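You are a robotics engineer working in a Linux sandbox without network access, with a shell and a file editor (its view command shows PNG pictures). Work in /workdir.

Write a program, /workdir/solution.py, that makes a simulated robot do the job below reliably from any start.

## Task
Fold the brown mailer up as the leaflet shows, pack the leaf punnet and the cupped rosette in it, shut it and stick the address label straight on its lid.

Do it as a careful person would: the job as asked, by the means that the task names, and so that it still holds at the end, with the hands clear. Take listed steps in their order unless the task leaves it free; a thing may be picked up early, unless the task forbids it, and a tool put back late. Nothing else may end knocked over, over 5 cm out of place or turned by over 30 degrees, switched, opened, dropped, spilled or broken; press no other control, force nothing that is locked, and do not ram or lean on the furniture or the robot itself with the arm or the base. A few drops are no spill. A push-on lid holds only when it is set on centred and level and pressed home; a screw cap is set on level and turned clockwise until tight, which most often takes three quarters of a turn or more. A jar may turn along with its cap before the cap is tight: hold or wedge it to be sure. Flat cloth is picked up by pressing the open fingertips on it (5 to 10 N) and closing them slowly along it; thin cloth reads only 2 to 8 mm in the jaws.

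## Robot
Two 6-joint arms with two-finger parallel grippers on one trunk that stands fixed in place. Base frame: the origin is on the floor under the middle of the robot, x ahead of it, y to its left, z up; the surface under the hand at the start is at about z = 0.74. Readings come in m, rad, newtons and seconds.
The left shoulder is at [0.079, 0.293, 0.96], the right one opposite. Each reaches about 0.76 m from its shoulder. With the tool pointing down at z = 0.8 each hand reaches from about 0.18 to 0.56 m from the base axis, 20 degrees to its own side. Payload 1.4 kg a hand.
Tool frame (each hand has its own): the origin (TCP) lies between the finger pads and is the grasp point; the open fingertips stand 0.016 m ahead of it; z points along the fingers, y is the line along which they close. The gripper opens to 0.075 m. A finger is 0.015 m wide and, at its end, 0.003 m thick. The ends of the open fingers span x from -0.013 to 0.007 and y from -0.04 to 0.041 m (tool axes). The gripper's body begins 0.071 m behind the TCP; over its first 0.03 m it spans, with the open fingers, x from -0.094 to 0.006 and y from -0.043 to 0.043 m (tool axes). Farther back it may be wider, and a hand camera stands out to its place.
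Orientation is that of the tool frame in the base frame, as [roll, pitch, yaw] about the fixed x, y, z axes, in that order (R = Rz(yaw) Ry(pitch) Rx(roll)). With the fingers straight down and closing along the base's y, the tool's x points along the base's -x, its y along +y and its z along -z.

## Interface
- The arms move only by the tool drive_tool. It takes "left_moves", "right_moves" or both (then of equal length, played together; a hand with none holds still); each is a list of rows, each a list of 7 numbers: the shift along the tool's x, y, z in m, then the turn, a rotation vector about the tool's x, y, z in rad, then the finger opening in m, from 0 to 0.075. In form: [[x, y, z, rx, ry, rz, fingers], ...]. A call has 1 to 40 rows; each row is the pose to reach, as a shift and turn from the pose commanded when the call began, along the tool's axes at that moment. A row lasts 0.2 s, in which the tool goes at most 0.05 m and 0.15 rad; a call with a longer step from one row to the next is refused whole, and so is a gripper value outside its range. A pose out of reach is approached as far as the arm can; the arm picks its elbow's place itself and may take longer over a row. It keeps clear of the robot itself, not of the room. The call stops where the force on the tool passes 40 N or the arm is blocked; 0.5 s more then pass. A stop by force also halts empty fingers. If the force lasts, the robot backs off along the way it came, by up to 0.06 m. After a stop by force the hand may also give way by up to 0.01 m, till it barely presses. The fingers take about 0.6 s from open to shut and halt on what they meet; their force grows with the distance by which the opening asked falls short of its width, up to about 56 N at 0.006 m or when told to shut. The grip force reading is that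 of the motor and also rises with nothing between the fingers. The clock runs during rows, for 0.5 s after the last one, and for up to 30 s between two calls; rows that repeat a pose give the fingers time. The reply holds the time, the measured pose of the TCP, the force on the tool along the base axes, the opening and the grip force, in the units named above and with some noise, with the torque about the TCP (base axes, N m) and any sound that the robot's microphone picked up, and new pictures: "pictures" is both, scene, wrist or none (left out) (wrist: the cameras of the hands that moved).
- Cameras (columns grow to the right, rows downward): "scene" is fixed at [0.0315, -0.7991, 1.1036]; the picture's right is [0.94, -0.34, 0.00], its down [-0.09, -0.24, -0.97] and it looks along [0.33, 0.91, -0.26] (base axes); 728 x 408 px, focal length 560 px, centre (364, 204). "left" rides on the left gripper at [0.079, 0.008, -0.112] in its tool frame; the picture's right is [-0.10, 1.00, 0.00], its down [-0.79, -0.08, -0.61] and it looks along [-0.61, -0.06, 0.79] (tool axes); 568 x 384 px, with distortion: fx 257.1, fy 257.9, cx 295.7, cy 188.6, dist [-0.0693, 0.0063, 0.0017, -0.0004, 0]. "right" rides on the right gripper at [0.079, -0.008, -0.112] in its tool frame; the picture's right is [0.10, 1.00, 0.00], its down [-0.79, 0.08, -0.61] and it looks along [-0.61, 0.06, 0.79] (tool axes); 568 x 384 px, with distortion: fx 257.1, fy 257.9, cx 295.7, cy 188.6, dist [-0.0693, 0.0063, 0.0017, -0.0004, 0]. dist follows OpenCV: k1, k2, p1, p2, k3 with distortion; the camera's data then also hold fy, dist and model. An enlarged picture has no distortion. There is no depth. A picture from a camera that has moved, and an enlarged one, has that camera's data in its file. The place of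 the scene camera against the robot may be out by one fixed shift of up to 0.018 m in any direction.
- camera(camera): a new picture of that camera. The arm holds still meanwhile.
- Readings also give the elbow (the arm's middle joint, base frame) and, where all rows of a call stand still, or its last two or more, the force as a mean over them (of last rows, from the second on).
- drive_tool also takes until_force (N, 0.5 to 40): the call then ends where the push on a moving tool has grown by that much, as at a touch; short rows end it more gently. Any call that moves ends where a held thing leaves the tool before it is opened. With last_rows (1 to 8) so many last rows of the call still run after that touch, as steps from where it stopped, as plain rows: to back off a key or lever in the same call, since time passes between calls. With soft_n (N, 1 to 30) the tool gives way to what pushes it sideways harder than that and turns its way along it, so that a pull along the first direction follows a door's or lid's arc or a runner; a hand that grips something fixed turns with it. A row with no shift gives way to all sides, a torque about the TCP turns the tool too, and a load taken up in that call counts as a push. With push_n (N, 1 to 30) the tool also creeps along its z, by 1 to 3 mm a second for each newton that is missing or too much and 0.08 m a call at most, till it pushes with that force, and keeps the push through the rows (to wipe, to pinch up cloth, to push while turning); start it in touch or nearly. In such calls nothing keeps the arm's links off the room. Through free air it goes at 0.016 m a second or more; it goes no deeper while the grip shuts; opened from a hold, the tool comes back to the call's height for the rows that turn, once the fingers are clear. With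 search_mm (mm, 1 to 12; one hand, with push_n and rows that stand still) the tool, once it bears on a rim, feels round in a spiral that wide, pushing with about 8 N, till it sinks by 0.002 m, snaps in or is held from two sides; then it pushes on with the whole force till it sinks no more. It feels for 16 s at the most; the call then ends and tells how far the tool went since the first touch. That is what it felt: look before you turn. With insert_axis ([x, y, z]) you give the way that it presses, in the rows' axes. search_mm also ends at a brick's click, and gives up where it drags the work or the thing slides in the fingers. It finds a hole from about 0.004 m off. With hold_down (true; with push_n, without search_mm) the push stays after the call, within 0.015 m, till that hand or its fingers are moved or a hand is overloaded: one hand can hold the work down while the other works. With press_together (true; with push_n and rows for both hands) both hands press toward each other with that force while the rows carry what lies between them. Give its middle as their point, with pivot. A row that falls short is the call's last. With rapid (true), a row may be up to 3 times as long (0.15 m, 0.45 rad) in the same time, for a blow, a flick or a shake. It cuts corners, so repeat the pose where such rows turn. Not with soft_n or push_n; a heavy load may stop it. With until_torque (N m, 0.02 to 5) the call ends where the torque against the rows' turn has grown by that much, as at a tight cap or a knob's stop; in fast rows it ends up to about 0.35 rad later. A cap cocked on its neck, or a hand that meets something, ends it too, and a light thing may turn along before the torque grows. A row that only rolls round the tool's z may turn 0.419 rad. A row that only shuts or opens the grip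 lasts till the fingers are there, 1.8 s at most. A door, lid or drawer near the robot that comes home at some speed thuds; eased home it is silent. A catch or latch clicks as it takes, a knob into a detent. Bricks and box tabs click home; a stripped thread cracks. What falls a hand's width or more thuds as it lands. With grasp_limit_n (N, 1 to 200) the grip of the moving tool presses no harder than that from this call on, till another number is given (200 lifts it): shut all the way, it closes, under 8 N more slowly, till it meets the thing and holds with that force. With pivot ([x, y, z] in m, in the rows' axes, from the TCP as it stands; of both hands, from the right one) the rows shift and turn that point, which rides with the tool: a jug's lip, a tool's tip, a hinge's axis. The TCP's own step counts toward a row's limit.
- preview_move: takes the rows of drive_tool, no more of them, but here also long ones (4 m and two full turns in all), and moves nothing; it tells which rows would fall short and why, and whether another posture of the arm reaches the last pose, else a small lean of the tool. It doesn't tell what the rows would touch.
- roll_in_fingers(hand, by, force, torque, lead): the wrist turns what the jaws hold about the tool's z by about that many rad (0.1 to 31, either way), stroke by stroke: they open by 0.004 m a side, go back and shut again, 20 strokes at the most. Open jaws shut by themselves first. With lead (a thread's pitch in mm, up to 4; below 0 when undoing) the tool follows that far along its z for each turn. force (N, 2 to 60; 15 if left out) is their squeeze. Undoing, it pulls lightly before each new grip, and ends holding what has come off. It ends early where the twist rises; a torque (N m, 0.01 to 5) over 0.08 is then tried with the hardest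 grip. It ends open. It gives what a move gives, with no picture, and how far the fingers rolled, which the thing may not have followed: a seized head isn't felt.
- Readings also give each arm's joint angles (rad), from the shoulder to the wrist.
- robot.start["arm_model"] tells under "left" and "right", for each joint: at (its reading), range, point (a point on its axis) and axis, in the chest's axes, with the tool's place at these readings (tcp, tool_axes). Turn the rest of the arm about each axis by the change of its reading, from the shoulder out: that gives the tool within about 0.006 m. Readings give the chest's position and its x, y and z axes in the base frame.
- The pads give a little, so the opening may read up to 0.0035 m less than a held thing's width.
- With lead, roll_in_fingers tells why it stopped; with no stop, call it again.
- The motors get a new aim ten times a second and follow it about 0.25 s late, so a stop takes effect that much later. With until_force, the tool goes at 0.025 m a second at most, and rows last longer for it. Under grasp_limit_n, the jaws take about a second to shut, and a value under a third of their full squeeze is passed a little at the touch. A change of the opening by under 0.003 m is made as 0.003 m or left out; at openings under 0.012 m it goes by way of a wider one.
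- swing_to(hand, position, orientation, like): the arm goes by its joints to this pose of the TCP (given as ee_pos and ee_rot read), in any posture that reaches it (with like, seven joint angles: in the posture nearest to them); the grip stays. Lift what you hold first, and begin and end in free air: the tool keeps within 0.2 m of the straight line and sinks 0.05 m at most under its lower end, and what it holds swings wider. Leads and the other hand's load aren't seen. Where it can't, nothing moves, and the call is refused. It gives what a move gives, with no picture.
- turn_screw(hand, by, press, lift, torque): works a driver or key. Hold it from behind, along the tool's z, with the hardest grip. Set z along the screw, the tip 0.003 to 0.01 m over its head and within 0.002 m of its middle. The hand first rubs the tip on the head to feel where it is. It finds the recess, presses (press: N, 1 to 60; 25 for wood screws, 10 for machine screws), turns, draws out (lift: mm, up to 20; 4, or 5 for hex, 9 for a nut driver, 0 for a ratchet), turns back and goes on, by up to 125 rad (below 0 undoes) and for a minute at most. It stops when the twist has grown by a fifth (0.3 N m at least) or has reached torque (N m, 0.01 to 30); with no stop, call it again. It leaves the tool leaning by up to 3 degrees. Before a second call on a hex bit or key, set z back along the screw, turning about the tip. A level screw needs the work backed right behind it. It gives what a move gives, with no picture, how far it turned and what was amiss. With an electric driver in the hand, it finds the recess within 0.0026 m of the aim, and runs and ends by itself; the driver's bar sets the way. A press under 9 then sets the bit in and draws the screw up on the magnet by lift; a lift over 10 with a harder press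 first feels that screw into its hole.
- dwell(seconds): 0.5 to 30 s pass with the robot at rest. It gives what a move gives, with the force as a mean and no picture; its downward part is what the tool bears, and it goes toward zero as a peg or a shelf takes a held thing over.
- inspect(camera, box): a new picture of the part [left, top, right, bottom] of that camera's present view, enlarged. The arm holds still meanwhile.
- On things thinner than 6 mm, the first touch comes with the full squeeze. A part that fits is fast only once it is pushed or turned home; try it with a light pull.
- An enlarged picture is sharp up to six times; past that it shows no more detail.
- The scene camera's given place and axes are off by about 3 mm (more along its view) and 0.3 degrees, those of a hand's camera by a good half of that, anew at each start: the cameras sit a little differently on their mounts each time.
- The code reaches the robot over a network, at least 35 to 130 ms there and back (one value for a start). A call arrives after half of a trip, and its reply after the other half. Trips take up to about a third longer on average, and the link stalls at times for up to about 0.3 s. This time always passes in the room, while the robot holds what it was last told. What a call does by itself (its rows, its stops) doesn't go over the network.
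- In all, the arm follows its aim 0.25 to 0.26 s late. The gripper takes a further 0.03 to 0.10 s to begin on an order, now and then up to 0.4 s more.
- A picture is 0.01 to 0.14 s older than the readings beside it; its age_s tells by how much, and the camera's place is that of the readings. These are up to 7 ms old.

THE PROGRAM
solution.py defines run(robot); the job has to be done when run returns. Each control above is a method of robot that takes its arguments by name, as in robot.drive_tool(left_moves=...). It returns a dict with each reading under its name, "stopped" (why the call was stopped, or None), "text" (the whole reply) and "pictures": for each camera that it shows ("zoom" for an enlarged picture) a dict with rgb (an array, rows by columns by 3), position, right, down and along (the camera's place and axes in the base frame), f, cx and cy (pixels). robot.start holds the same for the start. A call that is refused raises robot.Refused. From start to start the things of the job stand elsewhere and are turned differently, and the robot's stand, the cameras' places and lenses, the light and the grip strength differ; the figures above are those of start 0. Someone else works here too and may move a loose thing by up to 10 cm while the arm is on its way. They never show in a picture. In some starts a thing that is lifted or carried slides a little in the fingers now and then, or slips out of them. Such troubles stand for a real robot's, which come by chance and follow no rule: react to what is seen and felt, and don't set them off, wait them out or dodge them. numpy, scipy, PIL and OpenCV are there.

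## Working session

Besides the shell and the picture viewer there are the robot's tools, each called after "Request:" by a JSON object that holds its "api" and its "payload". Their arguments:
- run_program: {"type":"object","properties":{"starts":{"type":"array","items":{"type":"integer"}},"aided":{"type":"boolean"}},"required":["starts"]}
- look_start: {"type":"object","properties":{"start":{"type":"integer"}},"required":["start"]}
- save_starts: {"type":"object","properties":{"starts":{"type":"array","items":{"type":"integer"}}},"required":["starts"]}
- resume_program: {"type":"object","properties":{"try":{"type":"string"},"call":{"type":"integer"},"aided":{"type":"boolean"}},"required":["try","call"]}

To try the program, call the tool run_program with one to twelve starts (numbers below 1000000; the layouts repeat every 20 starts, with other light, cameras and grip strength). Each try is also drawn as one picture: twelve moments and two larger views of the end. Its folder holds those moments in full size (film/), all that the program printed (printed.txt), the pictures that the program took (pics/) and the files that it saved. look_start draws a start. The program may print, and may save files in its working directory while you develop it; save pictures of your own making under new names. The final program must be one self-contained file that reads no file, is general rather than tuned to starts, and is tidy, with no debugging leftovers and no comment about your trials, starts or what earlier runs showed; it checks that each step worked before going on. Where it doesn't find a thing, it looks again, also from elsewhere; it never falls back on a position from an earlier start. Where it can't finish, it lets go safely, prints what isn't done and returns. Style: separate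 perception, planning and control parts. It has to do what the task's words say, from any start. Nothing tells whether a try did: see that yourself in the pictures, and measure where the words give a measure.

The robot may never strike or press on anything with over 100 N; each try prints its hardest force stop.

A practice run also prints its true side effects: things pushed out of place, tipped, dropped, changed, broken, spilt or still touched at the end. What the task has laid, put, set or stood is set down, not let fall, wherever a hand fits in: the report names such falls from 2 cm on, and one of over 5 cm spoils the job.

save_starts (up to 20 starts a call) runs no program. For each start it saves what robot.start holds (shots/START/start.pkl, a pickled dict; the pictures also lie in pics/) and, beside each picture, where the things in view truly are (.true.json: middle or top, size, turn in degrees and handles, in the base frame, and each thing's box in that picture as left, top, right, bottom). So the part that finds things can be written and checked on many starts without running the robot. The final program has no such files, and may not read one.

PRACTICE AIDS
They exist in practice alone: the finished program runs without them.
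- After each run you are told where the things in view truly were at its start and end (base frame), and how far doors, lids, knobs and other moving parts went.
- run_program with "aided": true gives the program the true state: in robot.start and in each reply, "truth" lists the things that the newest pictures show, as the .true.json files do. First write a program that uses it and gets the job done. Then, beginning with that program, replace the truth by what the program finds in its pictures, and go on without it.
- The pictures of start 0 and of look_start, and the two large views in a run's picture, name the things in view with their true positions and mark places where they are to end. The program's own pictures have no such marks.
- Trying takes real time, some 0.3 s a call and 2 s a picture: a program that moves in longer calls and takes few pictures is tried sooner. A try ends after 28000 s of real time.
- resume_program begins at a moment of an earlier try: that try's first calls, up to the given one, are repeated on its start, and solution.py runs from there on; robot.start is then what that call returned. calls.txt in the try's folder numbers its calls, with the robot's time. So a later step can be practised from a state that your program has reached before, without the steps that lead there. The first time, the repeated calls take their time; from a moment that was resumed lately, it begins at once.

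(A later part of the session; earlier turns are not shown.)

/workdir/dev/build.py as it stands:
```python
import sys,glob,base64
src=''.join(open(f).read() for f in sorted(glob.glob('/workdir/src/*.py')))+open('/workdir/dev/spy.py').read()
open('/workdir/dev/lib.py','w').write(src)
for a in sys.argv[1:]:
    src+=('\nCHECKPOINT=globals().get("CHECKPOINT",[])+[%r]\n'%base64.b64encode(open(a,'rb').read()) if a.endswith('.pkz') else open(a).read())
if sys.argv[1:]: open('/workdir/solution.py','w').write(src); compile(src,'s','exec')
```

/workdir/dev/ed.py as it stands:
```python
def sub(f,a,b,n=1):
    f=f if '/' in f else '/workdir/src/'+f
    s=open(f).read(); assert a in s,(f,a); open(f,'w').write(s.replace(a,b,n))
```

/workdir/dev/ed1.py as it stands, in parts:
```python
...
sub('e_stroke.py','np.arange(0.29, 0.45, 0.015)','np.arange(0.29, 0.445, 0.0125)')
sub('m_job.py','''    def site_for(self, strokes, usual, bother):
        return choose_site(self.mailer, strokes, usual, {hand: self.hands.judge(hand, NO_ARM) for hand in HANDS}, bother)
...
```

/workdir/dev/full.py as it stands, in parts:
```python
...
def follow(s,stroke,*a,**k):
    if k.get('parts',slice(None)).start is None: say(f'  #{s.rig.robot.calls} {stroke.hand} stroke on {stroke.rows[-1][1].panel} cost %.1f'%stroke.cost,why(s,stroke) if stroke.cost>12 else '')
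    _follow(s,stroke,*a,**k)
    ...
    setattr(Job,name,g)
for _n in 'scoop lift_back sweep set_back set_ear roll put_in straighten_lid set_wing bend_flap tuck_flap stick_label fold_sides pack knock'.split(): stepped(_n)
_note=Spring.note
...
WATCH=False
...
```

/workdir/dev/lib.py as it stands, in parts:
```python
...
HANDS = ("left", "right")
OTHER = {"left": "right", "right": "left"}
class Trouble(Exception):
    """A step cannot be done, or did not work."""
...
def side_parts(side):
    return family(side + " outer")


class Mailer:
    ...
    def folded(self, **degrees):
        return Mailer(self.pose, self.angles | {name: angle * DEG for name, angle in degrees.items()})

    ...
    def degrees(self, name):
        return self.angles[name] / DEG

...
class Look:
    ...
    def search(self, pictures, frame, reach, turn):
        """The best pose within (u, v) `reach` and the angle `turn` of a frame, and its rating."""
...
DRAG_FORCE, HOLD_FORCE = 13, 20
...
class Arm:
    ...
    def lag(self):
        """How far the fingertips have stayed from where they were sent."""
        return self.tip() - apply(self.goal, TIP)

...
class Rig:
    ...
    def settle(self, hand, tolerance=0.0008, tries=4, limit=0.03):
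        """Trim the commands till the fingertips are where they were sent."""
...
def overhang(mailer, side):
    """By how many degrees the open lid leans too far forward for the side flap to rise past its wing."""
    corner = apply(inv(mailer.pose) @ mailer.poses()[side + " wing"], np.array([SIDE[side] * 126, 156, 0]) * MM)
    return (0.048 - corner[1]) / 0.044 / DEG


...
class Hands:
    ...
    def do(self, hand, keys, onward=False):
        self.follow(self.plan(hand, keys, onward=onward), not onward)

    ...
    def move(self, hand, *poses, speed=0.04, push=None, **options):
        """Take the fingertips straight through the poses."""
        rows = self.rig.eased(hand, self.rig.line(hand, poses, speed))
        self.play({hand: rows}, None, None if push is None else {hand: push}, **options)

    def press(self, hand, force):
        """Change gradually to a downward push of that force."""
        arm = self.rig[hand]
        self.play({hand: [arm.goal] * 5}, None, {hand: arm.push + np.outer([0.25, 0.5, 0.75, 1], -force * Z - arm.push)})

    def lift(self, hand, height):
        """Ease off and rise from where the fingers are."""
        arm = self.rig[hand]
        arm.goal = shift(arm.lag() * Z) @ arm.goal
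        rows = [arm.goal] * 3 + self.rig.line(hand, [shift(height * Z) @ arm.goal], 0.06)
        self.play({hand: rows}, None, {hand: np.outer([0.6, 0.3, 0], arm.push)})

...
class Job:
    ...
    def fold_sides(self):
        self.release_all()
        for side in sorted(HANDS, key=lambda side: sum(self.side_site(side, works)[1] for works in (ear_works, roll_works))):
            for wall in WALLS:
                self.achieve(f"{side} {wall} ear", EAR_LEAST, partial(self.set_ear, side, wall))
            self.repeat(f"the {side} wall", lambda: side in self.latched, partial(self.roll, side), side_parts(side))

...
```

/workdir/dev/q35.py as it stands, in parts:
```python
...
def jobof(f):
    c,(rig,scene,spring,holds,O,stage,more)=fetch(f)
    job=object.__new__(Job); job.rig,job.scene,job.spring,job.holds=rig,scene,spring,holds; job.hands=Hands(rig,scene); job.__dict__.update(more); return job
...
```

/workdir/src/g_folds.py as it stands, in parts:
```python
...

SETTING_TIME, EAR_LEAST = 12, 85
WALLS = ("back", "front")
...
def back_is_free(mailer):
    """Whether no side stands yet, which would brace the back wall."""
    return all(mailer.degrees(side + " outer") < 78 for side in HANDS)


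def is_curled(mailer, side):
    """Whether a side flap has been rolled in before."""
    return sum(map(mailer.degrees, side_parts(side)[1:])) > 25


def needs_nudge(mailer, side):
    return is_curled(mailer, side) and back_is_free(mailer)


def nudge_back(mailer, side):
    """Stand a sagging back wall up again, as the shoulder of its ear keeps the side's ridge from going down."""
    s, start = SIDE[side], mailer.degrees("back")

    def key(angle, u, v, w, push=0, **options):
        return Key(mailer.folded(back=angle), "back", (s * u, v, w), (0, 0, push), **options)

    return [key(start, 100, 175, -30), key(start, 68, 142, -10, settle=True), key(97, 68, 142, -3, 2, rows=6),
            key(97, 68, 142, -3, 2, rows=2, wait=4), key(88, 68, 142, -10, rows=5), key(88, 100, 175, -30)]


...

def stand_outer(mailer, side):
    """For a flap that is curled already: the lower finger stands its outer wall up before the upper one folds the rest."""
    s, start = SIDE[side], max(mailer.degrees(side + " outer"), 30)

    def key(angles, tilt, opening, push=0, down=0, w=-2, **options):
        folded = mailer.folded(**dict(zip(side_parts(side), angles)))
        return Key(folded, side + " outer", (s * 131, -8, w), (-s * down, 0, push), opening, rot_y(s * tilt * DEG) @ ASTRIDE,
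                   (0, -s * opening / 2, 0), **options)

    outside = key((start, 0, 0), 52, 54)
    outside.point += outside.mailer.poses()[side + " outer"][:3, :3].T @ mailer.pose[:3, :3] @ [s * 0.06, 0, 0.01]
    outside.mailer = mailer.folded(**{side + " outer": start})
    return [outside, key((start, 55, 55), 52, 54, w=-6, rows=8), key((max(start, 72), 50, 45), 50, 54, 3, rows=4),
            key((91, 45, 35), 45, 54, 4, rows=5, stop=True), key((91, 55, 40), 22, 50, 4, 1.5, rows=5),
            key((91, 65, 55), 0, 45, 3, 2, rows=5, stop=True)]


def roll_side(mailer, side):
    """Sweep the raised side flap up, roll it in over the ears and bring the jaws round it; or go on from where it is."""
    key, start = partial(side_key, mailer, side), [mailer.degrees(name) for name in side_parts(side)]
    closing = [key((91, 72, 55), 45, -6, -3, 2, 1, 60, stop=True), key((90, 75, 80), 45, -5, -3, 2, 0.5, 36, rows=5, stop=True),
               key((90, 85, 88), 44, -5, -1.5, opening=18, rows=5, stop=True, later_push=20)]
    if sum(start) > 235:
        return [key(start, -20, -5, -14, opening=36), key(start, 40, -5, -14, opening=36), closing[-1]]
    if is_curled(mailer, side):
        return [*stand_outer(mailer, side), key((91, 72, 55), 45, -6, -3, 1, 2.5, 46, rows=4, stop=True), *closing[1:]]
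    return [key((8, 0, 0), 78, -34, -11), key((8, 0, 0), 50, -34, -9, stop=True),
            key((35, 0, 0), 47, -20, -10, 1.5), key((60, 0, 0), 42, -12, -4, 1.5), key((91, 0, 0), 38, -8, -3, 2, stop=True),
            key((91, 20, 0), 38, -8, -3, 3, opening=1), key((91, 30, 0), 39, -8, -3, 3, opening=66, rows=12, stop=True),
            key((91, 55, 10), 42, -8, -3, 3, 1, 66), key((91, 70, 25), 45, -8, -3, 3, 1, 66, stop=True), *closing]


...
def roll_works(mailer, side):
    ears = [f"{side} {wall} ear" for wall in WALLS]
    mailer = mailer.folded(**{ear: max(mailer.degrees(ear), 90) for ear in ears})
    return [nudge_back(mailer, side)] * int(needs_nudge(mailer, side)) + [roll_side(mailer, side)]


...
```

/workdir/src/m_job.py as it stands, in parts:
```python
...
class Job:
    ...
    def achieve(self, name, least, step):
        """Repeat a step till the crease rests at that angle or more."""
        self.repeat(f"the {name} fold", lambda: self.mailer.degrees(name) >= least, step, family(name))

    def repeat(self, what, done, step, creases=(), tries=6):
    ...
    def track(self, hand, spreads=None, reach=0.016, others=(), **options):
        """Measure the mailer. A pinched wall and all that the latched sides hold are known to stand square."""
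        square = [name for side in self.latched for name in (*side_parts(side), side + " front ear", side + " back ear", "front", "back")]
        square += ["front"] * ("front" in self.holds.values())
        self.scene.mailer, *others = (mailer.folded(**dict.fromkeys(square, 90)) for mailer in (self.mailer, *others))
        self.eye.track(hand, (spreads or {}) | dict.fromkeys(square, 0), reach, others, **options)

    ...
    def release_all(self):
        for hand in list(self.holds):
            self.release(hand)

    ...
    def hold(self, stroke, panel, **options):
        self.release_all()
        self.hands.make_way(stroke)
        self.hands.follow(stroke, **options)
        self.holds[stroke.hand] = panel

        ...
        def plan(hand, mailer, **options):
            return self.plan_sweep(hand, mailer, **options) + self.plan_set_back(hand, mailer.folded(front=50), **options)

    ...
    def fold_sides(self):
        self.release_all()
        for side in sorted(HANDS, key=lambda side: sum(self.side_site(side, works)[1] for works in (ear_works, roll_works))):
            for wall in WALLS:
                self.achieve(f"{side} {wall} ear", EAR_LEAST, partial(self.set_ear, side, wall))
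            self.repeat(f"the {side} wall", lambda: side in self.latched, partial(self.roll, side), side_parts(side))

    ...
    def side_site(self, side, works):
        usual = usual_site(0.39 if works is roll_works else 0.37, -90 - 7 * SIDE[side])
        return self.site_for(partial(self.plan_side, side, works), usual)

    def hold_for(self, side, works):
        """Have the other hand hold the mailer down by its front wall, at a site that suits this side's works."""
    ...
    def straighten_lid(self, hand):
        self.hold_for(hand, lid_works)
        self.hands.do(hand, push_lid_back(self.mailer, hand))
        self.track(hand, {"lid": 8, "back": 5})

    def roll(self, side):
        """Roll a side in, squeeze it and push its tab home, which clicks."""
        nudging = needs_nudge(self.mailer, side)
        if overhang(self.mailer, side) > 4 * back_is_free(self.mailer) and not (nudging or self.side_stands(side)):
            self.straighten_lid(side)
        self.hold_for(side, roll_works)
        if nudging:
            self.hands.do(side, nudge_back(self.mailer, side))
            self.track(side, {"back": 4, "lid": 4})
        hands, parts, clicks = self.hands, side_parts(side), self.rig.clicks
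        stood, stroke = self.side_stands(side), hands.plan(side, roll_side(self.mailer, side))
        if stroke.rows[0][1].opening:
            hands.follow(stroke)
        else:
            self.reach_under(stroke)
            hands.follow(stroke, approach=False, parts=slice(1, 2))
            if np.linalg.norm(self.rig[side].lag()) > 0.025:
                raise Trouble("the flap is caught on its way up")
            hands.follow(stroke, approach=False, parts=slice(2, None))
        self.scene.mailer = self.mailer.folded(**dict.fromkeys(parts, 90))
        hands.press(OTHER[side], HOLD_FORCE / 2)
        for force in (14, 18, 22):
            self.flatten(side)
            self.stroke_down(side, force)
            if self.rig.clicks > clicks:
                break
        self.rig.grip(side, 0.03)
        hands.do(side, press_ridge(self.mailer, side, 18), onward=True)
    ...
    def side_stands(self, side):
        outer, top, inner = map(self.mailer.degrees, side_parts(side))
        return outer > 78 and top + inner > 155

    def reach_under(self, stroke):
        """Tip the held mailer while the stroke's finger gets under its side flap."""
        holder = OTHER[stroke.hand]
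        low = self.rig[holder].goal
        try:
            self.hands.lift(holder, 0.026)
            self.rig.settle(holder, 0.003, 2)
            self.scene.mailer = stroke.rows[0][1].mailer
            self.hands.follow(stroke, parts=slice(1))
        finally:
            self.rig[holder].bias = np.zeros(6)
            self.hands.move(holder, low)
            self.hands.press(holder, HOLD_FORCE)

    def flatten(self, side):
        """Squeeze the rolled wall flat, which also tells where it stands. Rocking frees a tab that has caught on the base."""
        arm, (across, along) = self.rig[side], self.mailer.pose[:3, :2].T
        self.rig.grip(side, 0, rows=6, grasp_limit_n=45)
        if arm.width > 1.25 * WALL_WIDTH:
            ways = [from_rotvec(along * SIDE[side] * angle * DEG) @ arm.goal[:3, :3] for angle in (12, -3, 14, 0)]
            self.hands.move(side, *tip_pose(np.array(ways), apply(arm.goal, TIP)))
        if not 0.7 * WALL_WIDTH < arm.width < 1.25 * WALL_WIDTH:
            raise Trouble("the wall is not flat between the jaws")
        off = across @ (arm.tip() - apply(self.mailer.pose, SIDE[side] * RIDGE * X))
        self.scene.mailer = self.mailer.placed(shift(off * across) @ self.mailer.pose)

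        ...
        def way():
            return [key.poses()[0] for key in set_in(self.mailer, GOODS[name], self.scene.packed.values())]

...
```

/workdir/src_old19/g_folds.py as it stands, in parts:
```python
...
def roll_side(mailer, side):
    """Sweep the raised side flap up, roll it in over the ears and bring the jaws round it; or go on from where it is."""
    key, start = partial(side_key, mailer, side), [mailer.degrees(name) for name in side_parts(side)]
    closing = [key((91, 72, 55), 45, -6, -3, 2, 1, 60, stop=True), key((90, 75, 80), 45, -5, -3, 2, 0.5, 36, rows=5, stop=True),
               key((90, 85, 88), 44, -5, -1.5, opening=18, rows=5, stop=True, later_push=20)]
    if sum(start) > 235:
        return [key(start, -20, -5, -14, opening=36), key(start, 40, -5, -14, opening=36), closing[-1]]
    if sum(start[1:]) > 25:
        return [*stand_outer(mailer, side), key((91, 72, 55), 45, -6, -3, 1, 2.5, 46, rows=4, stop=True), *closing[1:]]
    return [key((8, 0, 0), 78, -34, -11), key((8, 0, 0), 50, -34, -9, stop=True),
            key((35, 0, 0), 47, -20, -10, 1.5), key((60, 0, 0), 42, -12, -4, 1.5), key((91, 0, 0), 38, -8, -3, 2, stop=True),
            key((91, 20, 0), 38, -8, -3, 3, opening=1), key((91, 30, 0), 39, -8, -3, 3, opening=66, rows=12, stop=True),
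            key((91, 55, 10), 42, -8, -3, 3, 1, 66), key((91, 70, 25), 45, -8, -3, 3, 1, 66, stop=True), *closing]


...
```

```bash
cd /workdir/dev && cat > q38.py <<'E'
exec(open('/workdir/dev/q35.py').read().split("if __name__=='__main__':\n  for d")[0])
for d in sorted(glob.glob('/workdir/runs/117_*')):
    t=open(d+'/dev.txt').read(); m=re.search(r'(?m)^#(\d+) fold_sides.*\n((?:  .*\n)*)',t)
    job=jobof(d+'/ck_%04d.pkz'%int(m[1])); M=job.mailer
    c=[float(x) for x in re.findall(r'site \(.*\) (\S+)',m[2])]
    tl=[l for l in t[:m.start()].splitlines() if 'track' in l][-1]
    print(d[-2:],'B%.0f L%.0f'%(M.degrees('back'),M.degrees('lid')),'wings',[round(M.degrees(s+' wing')) for s in HANDS],'true',re.findall(r'(?:L|[lr]w)[=?]-?\d+',tl),'overhang@88',[round(overhang(M.folded(back=88),s)) for s in HANDS],'costs',c)
E
python3 q38.py; grep -n "def track" -A32 ../src/l_eye.py
```

```text
40 B89 L1 wings [2, 0] true [] overhang@88 [-2, -4] costs [9.5, 4.6, 12.1, 4.3]
41 B90 L7 wings [0, 0] true ['L=7'] overhang@88 [1, 1] costs [9.9, 4.9, 10.4, 5.5]
42 B89 L7 wings [2, 2] true ['L?6'] overhang@88 [4, 3] costs [7.9, 4.9, 11.4, 5.3]
45 B89 L2 wings [1, 1] true [] overhang@88 [-4, -3] costs [10.3, 5.4, 10.9, 5.9]
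46 B89 L9 wings [0, 5] true ['L=8', 'rw=5'] overhang@88 [3, 9] costs [10.0, 5.1, 10.7, 6.7]
48 B87 L2 wings [2, 1] true [] overhang@88 [-2, -3] costs [10.9, 4.2, 10.7, 6.8]
49 B91 L7 wings [1, 1] true ['L=7'] overhang@88 [2, 2] costs [9.7, 5.5, 10.3, 5.9]
50 B87 L2 wings [1, 0] true [] overhang@88 [-3, -5] costs [10.6, 5.0, 11.1, 5.1]
51 B90 L6 wings [1, 2] true ['L=6'] overhang@88 [1, 1] costs [10.7, 6.0, 10.0, 5.3]
52 B89 L2 wings [1, 1] true [] overhang@88 [-2, -3] costs [9.5, 4.1, 10.1, 5.7]
56 B88 L2 wings [1, 1] true [] overhang@88 [-3, -3] costs [10.5, 6.3, 12.6, 6.5]
58 B88 L2 wings [1, 0] true [] overhang@88 [-3, -4] costs [12.2, 4.5, 10.4, 4.2]
178:    def track(self, hand, spreads, reach, others, bearings=TRACKING_BEARINGS):
179-        """Measure where the mailer is and how it is folded, from as many bearings as it takes (None: from where the hand is).
180-
181-        `spreads` tells by how many degrees some creases may be out, and `others` are states that it may be in instead.
182-        """
183-        expected, s = self.scene.mailer.placed(self.scene.mailer.site()), SIDE[hand]
184-        points = borders(expected)[0]
185-        watched = points[borders_of(["base", "front", "back", *spreads])]
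186-        pictures = []
187-        for bearing in bearings:
188-            with contextlib.suppress(Trouble):
189-                if bearing is not None:
190-                    self.aim(hand, watched, 0.28, expected.site()[:3, :3] @ np.multiply(bearing, (s, 1, 1)))
191-            pictures += [self.zoom(camera, points) for camera in ([hand] if pictures else [hand, "scene"])]
192-            tracker = best_fit(pictures, [expected, *others], spreads, self.scene.things(), reach)
193-            if tracker.sure():
194-                break
195-        if tracker.support() < 0.3:
196-            raise Trouble("the mailer is not where it was expected")
197-        self.scene.mailer = tracker.mailer
198-
199-
200-def nearest_hand(T):
201-    return "left" if T[1, 3] > 0 else "right"
```

```bash
cd /workdir/dev && python3 - <<'E'
from ed import sub
sub('g_folds.py','''SETTING_TIME, EAR_LEAST = 12, 85''','''SETTING_TIME, EAR_LEAST, FLAP_LEAST = 12, 85, 16''')
sub('g_folds.py','''def is_curled(mailer, side):
    """Whether a side flap has been rolled in before."""
    return sum(map(mailer.degrees, side_parts(side)[1:])) > 25


def needs_nudge(mailer, side):
    return is_curled(mailer, side) and back_is_free(mailer)


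def nudge_back(mailer, side):
    """Stand a sagging back wall up again, as the shoulder of its ear keeps the side's ridge from going down."""''','''def nudge_back(mailer, side):
    """Stand the back wall up square: where it sags, the shoulder of its ear keeps the side's ridge from going down."""''')
sub('g_folds.py','''def stand_outer(mailer, side):''','''def raise_flap(mailer, side):
    """Get a finger under the side flap of the tipped mailer, and fold it up so far that it stays off the table."""
    key = partial(side_key, mailer, side)
    return [key((8, 0, 0), 78, -34, -11), key((8, 0, 0), 50, -34, -9, stop=True), key((35, 0, 0), 47, -20, -10, 1.5),
            key((62, 0, 0), 42, -18, -4, 1.5), key((62, 0, 0), 42, -18, -4, 1.5, rows=2, wait=4),
            key((30, 0, 0), 47, -20, -10), key((30, 0, 0), 82, -25, -12)]


def stand_outer(mailer, side):''')
sub('g_folds.py','''    if is_curled(mailer, side):''','''    if sum(start[1:]) > 25:''')
sub('g_folds.py','''    return [key((8, 0, 0), 78, -34, -11), key((8, 0, 0), 50, -34, -9, stop=True),
            key((35, 0, 0), 47, -20, -10, 1.5), key((60, 0, 0), 42, -12, -4, 1.5), key((91, 0, 0), 38, -8, -3, 2, stop=True),
''','''    return [key(start, 82, -25, -12), key(start, 47, -20, -12, settle=True),
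            key((max(start[0], 60), 0, 0), 42, -12, -4, 1.5), key((91, 0, 0), 38, -8, -3, 2, stop=True),
''')
sub('g_folds.py','''    ears = [f"{side} {wall} ear" for wall in WALLS]
    mailer = mailer.folded(**{ear: max(mailer.degrees(ear), 90) for ear in ears})
    return [nudge_back(mailer, side)] * int(needs_nudge(mailer, side)) + [roll_side(mailer, side)]
''','''    """The strokes that a side still needs once its ears are in."""
    ears, outer = [f"{side} {wall} ear" for wall in WALLS], side + " outer"
    mailer = mailer.folded(**{ear: max(mailer.degrees(ear), 90) for ear in ears})
    if mailer.degrees(outer) < FLAP_LEAST:
        return [raise_flap(mailer, side), *roll_works(mailer.folded(**{outer: 30}), side)]
    if back_is_free(mailer):
        return [nudge_back(mailer, side), roll_side(mailer.folded(back=88), side)]
    return [roll_side(mailer, side)]
''')
sub('m_job.py','''        self.release_all()
        for side in sorted(HANDS, key=lambda side: sum(self.side_site(side, works)[1] for works in (ear_works, roll_works))):
''','''        def bother(side):
            return overhang(self.mailer, side) + sum(self.side_site(side, works)[1] for works in (ear_works, roll_works))

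        self.release_all()
        for side in sorted(HANDS, key=bother):
''')
import re
s=open('../src/m_job.py').read()
a=s.index('    def roll(self, side):'); b=s.index('        self.scene.mailer = self.mailer.folded(**dict.fromkeys(parts, 90))')
s=s[:a]+'''    def lift_flap(self, side):
        """Tip the held mailer while a finger gets under its side flap, and fold that up."""
        self.hold_for(side, roll_works)
        hands, holder = self.hands, OTHER[side]
        stroke, low = hands.plan(side, raise_flap(self.mailer, side)), self.rig[holder].goal
        try:
            hands.lift(holder, 0.026)
            self.rig.settle(holder, 0.003, 2)
            self.scene.mailer = stroke.rows[0][1].mailer
            hands.follow(stroke, parts=slice(1))
        finally:
            self.rig[holder].bias = np.zeros(6)
            hands.move(holder, low)
            hands.press(holder, HOLD_FORCE)
        hands.follow(stroke, approach=False, parts=slice(1, None))
        self.track(side, {side + " outer": 12, "back": 5}, 0.024, [self.mailer.folded(**{side + " outer": 0})])

    def square_back(self, side):
        """Get the back wall upright, yet the lid out of the side flap's way."""
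        if back_is_free(self.mailer):
            self.hands.do(side, nudge_back(self.mailer, side))
            self.track(side, {"back": 4, "lid": 4, side + " wing": 4})
        if overhang(self.mailer, side) > 0 and not self.side_stands(side):
            self.straighten_lid(side)

    def roll(self, side):
        """Roll a side in, squeeze it and push its tab home, which clicks."""
        self.achieve(side + " outer", FLAP_LEAST, partial(self.lift_flap, side))
        self.hold_for(side, roll_works)
        self.square_back(side)
        self.hold_for(side, roll_works)
        hands, parts, clicks = self.hands, side_parts(side), self.rig.clicks
        stood, stroke = self.side_stands(side), hands.plan(side, roll_side(self.mailer, side))
        hands.follow(stroke, parts=slice(2))
        if np.linalg.norm(self.rig[side].lag()) > 0.025:
            raise Trouble("the flap is caught on its way up")
        hands.follow(stroke, approach=False, parts=slice(2, None))
'''+s[b:]
a=s.index('    def reach_under(self, stroke):'); b=s.index('    def flatten(self, side):')
s=s[:a]+s[b:]
open('../src/m_job.py','w').write(s)
sub('m_job.py','''        self.achieve(side + " outer", FLAP_LEAST, partial(self.lift_flap, side))
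        self.hold_for(side, roll_works)
        self.square_back''','''        self.hold_for(side, roll_works)
        self.square_back''')
sub('m_job.py','''            self.repeat(f"the {side} wall"''','''            self.achieve(side + " outer", FLAP_LEAST, partial(self.lift_flap, side))
            self.repeat(f"the {side} wall"''')
E
sed -i "s/set_back set_ear roll put_in/set_back set_ear lift_flap roll put_in/" full.py
cat dry.sh; sed -n 1,60p fake.py | cut -c1-240
```

```text
#!/bin/bash
# dry runs: prints only the bad lines
cd /workdir/dev
printf '%s\n' "$@" | xargs -P2 -I{} sh -c 'OMP_NUM_THREADS=1 OPENBLAS_NUM_THREADS=1 python3 fake.py {} > /tmp/fake{}.txt 2>&1'
for n in "$@"; do echo "== $n: $(grep -E '^done|^FAILED' /tmp/fake$n.txt) $(tail -1 /tmp/fake$n.txt)"; grep -E "TROUBLE|cost ([3-9][0-9]|[0-9]{3,})\." /tmp/fake$n.txt | cut -c1-150 | head -5; done
# offline dry run: a robot that goes exactly where it is told, eyes replaced by the expected state
import sys,pickle,json,os; os.makedirs('/tmp/fake',exist_ok=True)
exec(open('/workdir/dev/lib.py').read()); exec(open('/workdir/dev/full.py').read()); os.chdir('/tmp/fake')
def truth_of(n):
    T={}
    for c in('scene','left','right'):
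        for t in json.load(open(f'/workdir/shots/{n}/pics/000_{c}.true.json'))['things']: T[t['name']]=t
    return T
class Fake:
    Refused=RuntimeError
    def __init__(s,n):
        s.start=pickle.load(open(f'/workdir/shots/{n}/start.pkl','rb')); s.T={h:read_pose(s.start,h) for h in HANDS}; s.w={h:.075 for h in HANDS}; s.t=0; s.block=0
    def reply(s):
        r={'text':'heard: click'*(s.block==.009),'stopped':None,'time':s.t}
        for h in HANDS: r|={h+'_ee_pos':s.T[h][:3,3],h+'_ee_rot':Rotation.from_matrix(s.T[h][:3,:3]).as_euler('xyz'),h+'_grip_width':max(s.w[h],s.block,.0025),h+'_contact_force':[0,0,0],h+'_grip_force':50}
        return r
    def drive_tool(s,grasp_limit_n=None,**k):
        if grasp_limit_n: s.block=.05*(grasp_limit_n<6)+.009*(grasp_limit_n in(9,45))
        for h in HANDS:
            m=k.get(h+'_moves')
            if m: s.T[h]=s.T[h]@twist(np.array(m[-1][:6])); s.w[h]=m[-1][6]; n=len(m)
        s.t+=.2*n+.5; return s.reply()
    def dwell(s,seconds): s.t+=seconds; return s.reply()
def dry(n,places=None):
    global say
    job=begin(Fake(n)); T=truth_of(n); sc=job.scene; m=T['brown mailer']
    Rig.settle=lambda *a,**k:True; Hands.insist=lambda *a:0; Arm.learn=lambda s:0
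    Arm.tool=lambda s:getattr(s,'goal',forward(s.hand,s.joints))
    sc.mailer=Mailer(level_pose(*m['centre'][:2],.7415,m['yaw']*DEG)); sc.unexplored=set()
    sc.places=places(n,T)
    import glob
    for f in sorted(glob.glob(f'/workdir/runs/1*_start{n}/ck_00[5-9]?.pkz'))[::-1]:
        P=fetch(f)[1][1].places
        if len(P)==5: sc.places=P; print('real places',f); break
    def tr(s,hand,spreads,*a,**k):
        M=s.scene.mailer; s.aim(hand,borders(M)[0][borders_of(["base","front","back",*spreads])],.28,M.site()[:3,:3]@(0.35*SIDE[hand],-.25,1))
    Eye.track=tr; Eye.find=lambda s,name:nearest_hand(s.scene.places[name])
    Eye.examine=lambda s,hand,name,guess,reach,bearings=(None,),turn=0:(bearings[0] is None or s.aim(hand,apply(guess,.05*np.eye(3)[:2]),.22,bearings[0]),guess)[1]
    if os.environ.get('L'): Job.fold_sides=lambda s,f=Job.fold_sides:(f(s),setattr(s.scene,'mailer',s.mailer.folded(lid=13)))
    for h in HANDS: job.hands.park(h,OPEN)
    DEV['stage']='raising the walls'; go_on(job)
def places(n,T):
    P={k:level_pose(*T[v]['centre'][:2],.815 if k=='label' else .752,T[v]['yaw']*DEG) for k,v in TN.items() if v in T}
    P.setdefault('label',level_pose(.4,-.42,.815,-np.pi/2)); P.setdefault('board',P['punnet']@shift([0,.05,0]))
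    for k,v in(('punnet',-.05),('rosette',.05)): P.setdefault(k,P['board']@shift([0,v,0]))
    P['leaflet']=level_pose(.565 if n in(5,7,14,18) else .62,0,.74,-np.pi/2); return P
if __name__=='__main__':
    say=print; dry(int(sys.argv[1]),places)
```

```bash
cd /workdir/dev && python3 build.py && ./dry.sh 0 6 && grep -E "stroke on (left|right) inner|stroke on back|bring|^#.*(lift_flap|roll)" /tmp/fake0.txt /tmp/fake6.txt | cut -c1-140 | head -44
```

```text
== 0: done sticking the label on #369 end real 182 t=1164
== 6: done sticking the label on #378 end real 198 t=1189
/tmp/fake0.txt:  #35 right stroke on back cost 3.3 
/tmp/fake0.txt:  #46 right stroke on right inner cost 0.2 
/tmp/fake0.txt:  #50 left stroke on back cost 1.5 
/tmp/fake0.txt:  #68 bring right (390 -40 -85)
/tmp/fake0.txt:#93 lift_flap left t=305
/tmp/fake0.txt:  #94 left stroke on left inner cost 2.1 
/tmp/fake0.txt:#104 roll left t=336
/tmp/fake0.txt:  #104 left stroke on back cost 0.9 
/tmp/fake0.txt:  #110 left stroke on left inner cost 7.3 
/tmp/fake0.txt:  #131 bring left (428 20 -105)
/tmp/fake0.txt:#157 lift_flap right t=506
/tmp/fake0.txt:  #157 bring left (428 80 -75)
/tmp/fake0.txt:  #164 right stroke on right inner cost 2.1 
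/tmp/fake0.txt:#173 roll right t=550
/tmp/fake0.txt:  #173 right stroke on right inner cost 6.0 
/tmp/fake0.txt:  #194 bring left (378 -20 -80)
/tmp/fake6.txt:  #48 right stroke on back cost 3.3 
/tmp/fake6.txt:  #59 right stroke on right inner cost 0.1 
/tmp/fake6.txt:  #63 left stroke on back cost 1.3 
/tmp/fake6.txt:  #81 bring right (390 -60 -85)
/tmp/fake6.txt:#106 lift_flap left t=332
/tmp/fake6.txt:  #107 left stroke on left inner cost 4.5 
/tmp/fake6.txt:#116 roll left t=361
/tmp/fake6.txt:  #116 left stroke on back cost 1.0 
/tmp/fake6.txt:  #122 left stroke on left inner cost 7.0 
/tmp/fake6.txt:  #143 bring left (415 40 -105)
/tmp/fake6.txt:#169 lift_flap right t=531
/tmp/fake6.txt:  #169 bring left (440 40 -90)
/tmp/fake6.txt:  #176 right stroke on right inner cost 2.2 
/tmp/fake6.txt:#185 roll right t=578
/tmp/fake6.txt:  #185 right stroke on right inner cost 6.3 
/tmp/fake6.txt:  #206 bring left (365 -0 -100)
```

```bash
cd /workdir/dev && python3 - <<'E'
open('r0.py','w').write('USE_TRUTH=False; WATCH=0\n')
E
python3 build.py full.py r0.py && cp -r ../src ../src_old21
```

```text
(no output)
```

Request:
{"api": "run_program", "payload": {"starts": [60,61,62,63,64,65,66,67,68,69,70,71]}}

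```text
start 60: the program ran to its end; ended at 2000 s after 751 calls; force stops 0; side effects: none; picture: runs/123_start60/film.png
truly, at the start (base frame, m): brown mailer middle [0.26, -0.028, 0.741], turned -127.0 degrees; leaf punnet middle [0.474, 0.295, 0.76], turned 32.0 degrees; brown mailer inside top [0.263, -0.03, 0.743], turned -127.0 degrees; cupped rosette middle [0.421, 0.38, 0.763], turned 32.0 degrees; address label middle [0.339, -0.344, 0.815], turned -90.0 degrees; brown mailer back wall middle [0.324, -0.077, 0.741], turned to -0.0 degrees (shut 90.0, open 0.0); brown mailer lid middle [0.387, -0.124, 0.741], turned to -0.0 degrees (shut 90.0, open 0.0); brown mailer right back ear middle [0.262, -0.156, 0.741], turned to 0.0 degrees (shut 90.0, open 0.0); brown mailer left inner wall middle [0.371, 0.119, 0.741], turned to -0.0 degrees (shut 90.0, open 0.0); brown mailer right lid wing middle [0.329, -0.2, 0.741], turned to 0.0 degrees (shut 90.0, open 0.0); brown mailer left wall top middle [0.35, 0.092, 0.741], turned to -0.0 degrees (shut 90.0, open 0.0); brown mailer right outer wall middle [0.19, -0.12, 0.741], turned to -0.0 degrees (shut 90.0, open 0.0); brown mailer left front ear middle [0.258, 0.101, 0.741], turned to -0.0 degrees (shut 90.0, open 0.0); brown mailer left outer wall middle [0.329, 0.064, 0.741], turned to -0.0 degrees (shut 90.0, open 0.0); brown mailer left back ear middle [0.384, 0.005, 0.741], turned to 0.0 degrees (shut 90.0, open 0.0); brown mailer left lid wing middle [0.444, -0.048, 0.741], turned to 0.0 degrees (shut 90.0, open 0.0)
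truly, at the end (base frame, m): leaf punnet middle [0.408, -0.051, 0.751], turned 18.0 degrees; cupped rosette middle [0.392, 0.013, 0.754], turned 117.0 degrees; address label middle [0.404, -0.052, 0.804], turned -72.0 degrees; label feeder middle [0.386, -0.343, 0.777], turned -90.0 degrees; small brown potting board middle [0.447, 0.337, 0.746], turned 32.0 degrees; brown mailer right wall top middle [0.422, -0.1, 0.805], turned to 86.8 degrees (shut 90.0, open 0.0); brown mailer right front ear middle [0.396, -0.108, 0.772], turned to 89.4 degrees (shut 90.0, open 0.0); brown mailer right outer wall middle [0.423, -0.103, 0.773], turned to 89.6 degrees (shut 90.0, open 0.0); brown mailer right inner wall middle [0.421, -0.096, 0.774], turned to 92.5 degrees (shut 90.0, open 0.0); brown mailer right lid wing middle [0.421, -0.091, 0.779], turned to 91.5 degrees (shut 90.0, open 0.0); brown mailer left wall top middle [0.371, 0.052, 0.805], turned to 82.2 degrees (shut 90.0, open 0.0); brown mailer left outer wall middle [0.37, 0.056, 0.773], turned to 89.6 degrees (shut 90.0, open 0.0); brown mailer left inner wall middle [0.372, 0.049, 0.775], turned to 97.0 degrees (shut 90.0, open 0.0); brown mailer left front ear middle [0.344, 0.043, 0.772], turned to 89.4 degrees (shut 90.0, open 0.0); brown mailer lid middle [0.397, -0.023, 0.802], turned to 91.5 degrees (shut 90.0, open 0.0); brown mailer front wall middle [0.35, -0.039, 0.773], turned to 89.2 degrees (shut 90.0, open 0.0)
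truly, parts that move: brown mailer back wall turns from 90 (shut) to 0 (open) degrees: -0 at the start, -0 to 149.9 on the way, 91.2 at the end; brown mailer lid turns from 90 (shut) to 0 (open) degrees: -0 at the start, -10.3 to 91.5 on the way, 91.5 at the end; brown mailer right back ear turns from 90 (shut) to 0 (open) degrees: 0 at the start, -34.4 to 158.3 on the way, 89.4 at the end; brown mailer left inner wall turns from 90 (shut) to 0 (open) degrees: -0 at the start, -0.7 to 111.3 on the way, 97 at the end; brown mailer right lid wing turns from 90 (shut) to 0 (open) degrees: 0 at the start, -0.2 to 153.5 on the way, 91.5 at the end; brown mailer left wall top turns from 90 (shut) to 0 (open) degrees: -0 at the start, -0.8 to 84.1 on the way, 82.2 at the end; brown mailer right outer wall turns from 90 (shut) to 0 (open) degrees: -0 at the start, -0.1 to 90.5 on the way, 89.6 at the end; brown mailer left front ear turns from 90 (shut) to 0 (open) degrees: -0 at the start, -1.7 to 160.7 on the way, 89.4 at the end
done sticking the label on

start 61: the program ran to its end; ended at 2259 s after 812 calls; force stops 1, the hardest at 49 N; side effects: none; picture: runs/123_start61/film.png
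truly, at the start (base frame, m): brown mailer middle [0.282, -0.097, 0.741], turned -84.0 degrees; leaf punnet middle [0.357, 0.23, 0.76], turned -59.0 degrees; brown mailer inside top [0.286, -0.096, 0.743], turned -84.0 degrees; cupped rosette middle [0.442, 0.282, 0.763], turned -59.0 degrees; address label middle [0.419, -0.426, 0.815], turned -106.0 degrees; brown mailer left inner wall middle [0.264, 0.086, 0.741], turned to -0.0 degrees (shut 90.0, open 0.0); brown mailer left wall top middle [0.267, 0.053, 0.741], turned to -0.0 degrees (shut 90.0, open 0.0); brown mailer left back ear middle [0.351, 0.012, 0.741], turned to 0.0 degrees (shut 90.0, open 0.0); brown mailer left outer wall middle [0.271, 0.018, 0.741], turned to -0.0 degrees (shut 90.0, open 0.0); brown mailer left lid wing middle [0.431, 0.014, 0.741], turned to 0.0 degrees (shut 90.0, open 0.0); brown mailer left front ear middle [0.193, -0.004, 0.741], turned to -0.0 degrees (shut 90.0, open 0.0); brown mailer back wall middle [0.363, -0.088, 0.741], turned to -0.0 degrees (shut 90.0, open 0.0); brown mailer right outer wall middle [0.294, -0.211, 0.741], turned to -0.0 degrees (shut 90.0, open 0.0); brown mailer right back ear middle [0.371, -0.189, 0.741], turned to 0.0 degrees (shut 90.0, open 0.0); small brown potting board middle [0.399, 0.256, 0.746], turned -59.0 degrees; brown mailer lid middle [0.441, -0.08, 0.741], turned to -0.0 degrees (shut 90.0, open 0.0)
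truly, at the end (base frame, m): brown mailer middle [0.4, 0.003, 0.741], turned -104.0 degrees; leaf punnet middle [0.398, -0.024, 0.751], turned -13.0 degrees; cupped rosette middle [0.415, 0.038, 0.754], turned 9.0 degrees; address label middle [0.395, -0.021, 0.804], turned -104.0 degrees; label feeder middle [0.465, -0.439, 0.777], turned -106.0 degrees; small brown potting board middle [0.399, 0.256, 0.746], turned -59.0 degrees; brown mailer right wall top middle [0.381, -0.075, 0.805], turned to 82.8 degrees (shut 90.0, open 0.0); brown mailer left wall top middle [0.419, 0.081, 0.804], turned to 94.5 degrees (shut 90.0, open 0.0); brown mailer left front ear middle [0.392, 0.088, 0.772], turned to 89.4 degrees (shut 90.0, open 0.0); brown mailer right outer wall middle [0.38, -0.078, 0.773], turned to 89.6 degrees (shut 90.0, open 0.0); brown mailer left outer wall middle [0.42, 0.084, 0.773], turned to 89.6 degrees (shut 90.0, open 0.0); brown mailer right inner wall middle [0.382, -0.071, 0.775], turned to 96.5 degrees (shut 90.0, open 0.0); brown mailer right lid wing middle [0.385, -0.066, 0.779], turned to 93.1 degrees (shut 90.0, open 0.0); brown mailer left inner wall middle [0.418, 0.077, 0.773], turned to 84.9 degrees (shut 90.0, open 0.0); brown mailer right front ear middle [0.353, -0.068, 0.772], turned to 89.4 degrees (shut 90.0, open 0.0); brown mailer left lid wing middle [0.418, 0.07, 0.779], turned to 95.4 degrees (shut 90.0, open 0.0)
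truly, parts that move: brown mailer left inner wall turns from 90 (shut) to 0 (open) degrees: -0 at the start, -0 to 106.2 on the way, 84.9 at the end; brown mailer left wall top turns from 90 (shut) to 0 (open) degrees: -0 at the start, -0.3 to 99.1 on the way, 94.5 at the end; brown mailer left back ear turns from 90 (shut) to 0 (open) degrees: 0 at the start, -27.9 to 154.4 on the way, 89.4 at the end; brown mailer left outer wall turns from 90 (shut) to 0 (open) degrees: -0 at the start, -0.2 to 90.5 on the way, 89.6 at the end; brown mailer left lid wing turns from 90 (shut) to 0 (open) degrees: 0 at the start, -0.1 to 159.8 on the way, 95.4 at the end; brown mailer left front ear turns from 90 (shut) to 0 (open) degrees: -0 at the start, -3.7 to 163.3 on the way, 89.4 at the end; brown mailer back wall turns from 90 (shut) to 0 (open) degrees: -0 at the start, -0 to 148.4 on the way, 91.2 at the end; brown mailer right outer wall turns from 90 (shut) to 0 (open) degrees: -0 at the start, -0 to 90.5 on the way, 89.6 at the end
done sticking the label on

start 62: the program ran to its end; ended at 1678 s after 608 calls; force stops 0; side effects: post box front is still touched; picture: runs/123_start62/film.png
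truly, at the start (base frame, m): brown mailer middle [0.344, 0.043, 0.741], turned -61.0 degrees; leaf punnet middle [0.445, 0.315, 0.76], turned 88.0 degrees; brown mailer inside top [0.347, 0.045, 0.743], turned -61.0 degrees; cupped rosette middle [0.345, 0.319, 0.763], turned 88.0 degrees; address label middle [0.473, -0.264, 0.815], turned -121.0 degrees; brown mailer front wall middle [0.273, 0.004, 0.741], turned to 0.0 degrees (shut 90.0, open 0.0); brown mailer right front ear middle [0.323, -0.084, 0.741], turned to -0.0 degrees (shut 90.0, open 0.0); brown mailer right outer wall middle [0.399, -0.058, 0.741], turned to -0.0 degrees (shut 90.0, open 0.0); brown mailer left front ear middle [0.226, 0.094, 0.741], turned to -0.0 degrees (shut 90.0, open 0.0); brown mailer right wall top middle [0.416, -0.088, 0.741], turned to -0.0 degrees (shut 90.0, open 0.0); brown mailer left inner wall middle [0.255, 0.204, 0.741], turned to -0.0 degrees (shut 90.0, open 0.0); brown mailer right inner wall middle [0.432, -0.118, 0.741], turned to -0.0 degrees (shut 90.0, open 0.0); brown mailer left outer wall middle [0.288, 0.144, 0.741], turned to -0.0 degrees (shut 90.0, open 0.0); brown mailer left wall top middle [0.272, 0.174, 0.741], turned to -0.0 degrees (shut 90.0, open 0.0); brown mailer back wall middle [0.414, 0.082, 0.741], turned to -0.0 degrees (shut 90.0, open 0.0); small brown potting board middle [0.395, 0.317, 0.746], turned 88.0 degrees
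truly, at the end (base frame, m): brown mailer middle [0.432, -0.033, 0.742], turned -107.0 degrees; leaf punnet middle [0.445, 0.315, 0.76], turned 88.0 degrees; brown mailer inside top [0.436, -0.034, 0.743], turned -107.0 degrees; cupped rosette middle [0.345, 0.319, 0.763], turned 88.0 degrees; address label middle [0.473, -0.264, 0.815], turned -121.0 degrees; brown mailer left front ear middle [0.413, 0.078, 0.771], turned to 0.5 degrees (shut 90.0, open 0.0); brown mailer front wall middle [0.384, -0.019, 0.773], turned to 88.8 degrees (shut 90.0, open 0.0); brown mailer left outer wall middle [0.464, 0.078, 0.742], turned to 0.8 degrees (shut 90.0, open 0.0); brown mailer left wall top middle [0.474, 0.111, 0.742], turned to -0.2 degrees (shut 90.0, open 0.0); brown mailer right lid wing middle [0.464, -0.141, 0.851], turned to -0.4 degrees (shut 90.0, open 0.0); brown mailer left back ear middle [0.516, 0.047, 0.77], turned to -12.9 degrees (shut 90.0, open 0.0); brown mailer back wall middle [0.483, -0.048, 0.773], turned to 81.0 degrees (shut 90.0, open 0.0); brown mailer left lid wing middle [0.517, 0.041, 0.851], turned to 1.0 degrees (shut 90.0, open 0.0); brown mailer lid middle [0.491, -0.05, 0.851], turned to 5.8 degrees (shut 90.0, open 0.0); brown mailer right inner wall middle [0.405, -0.122, 0.807], turned to 66.7 degrees (shut 90.0, open 0.0); brown mailer tuck flap middle [0.495, -0.051, 0.926], turned to 0.0 degrees (shut 90.0, open 0.0)
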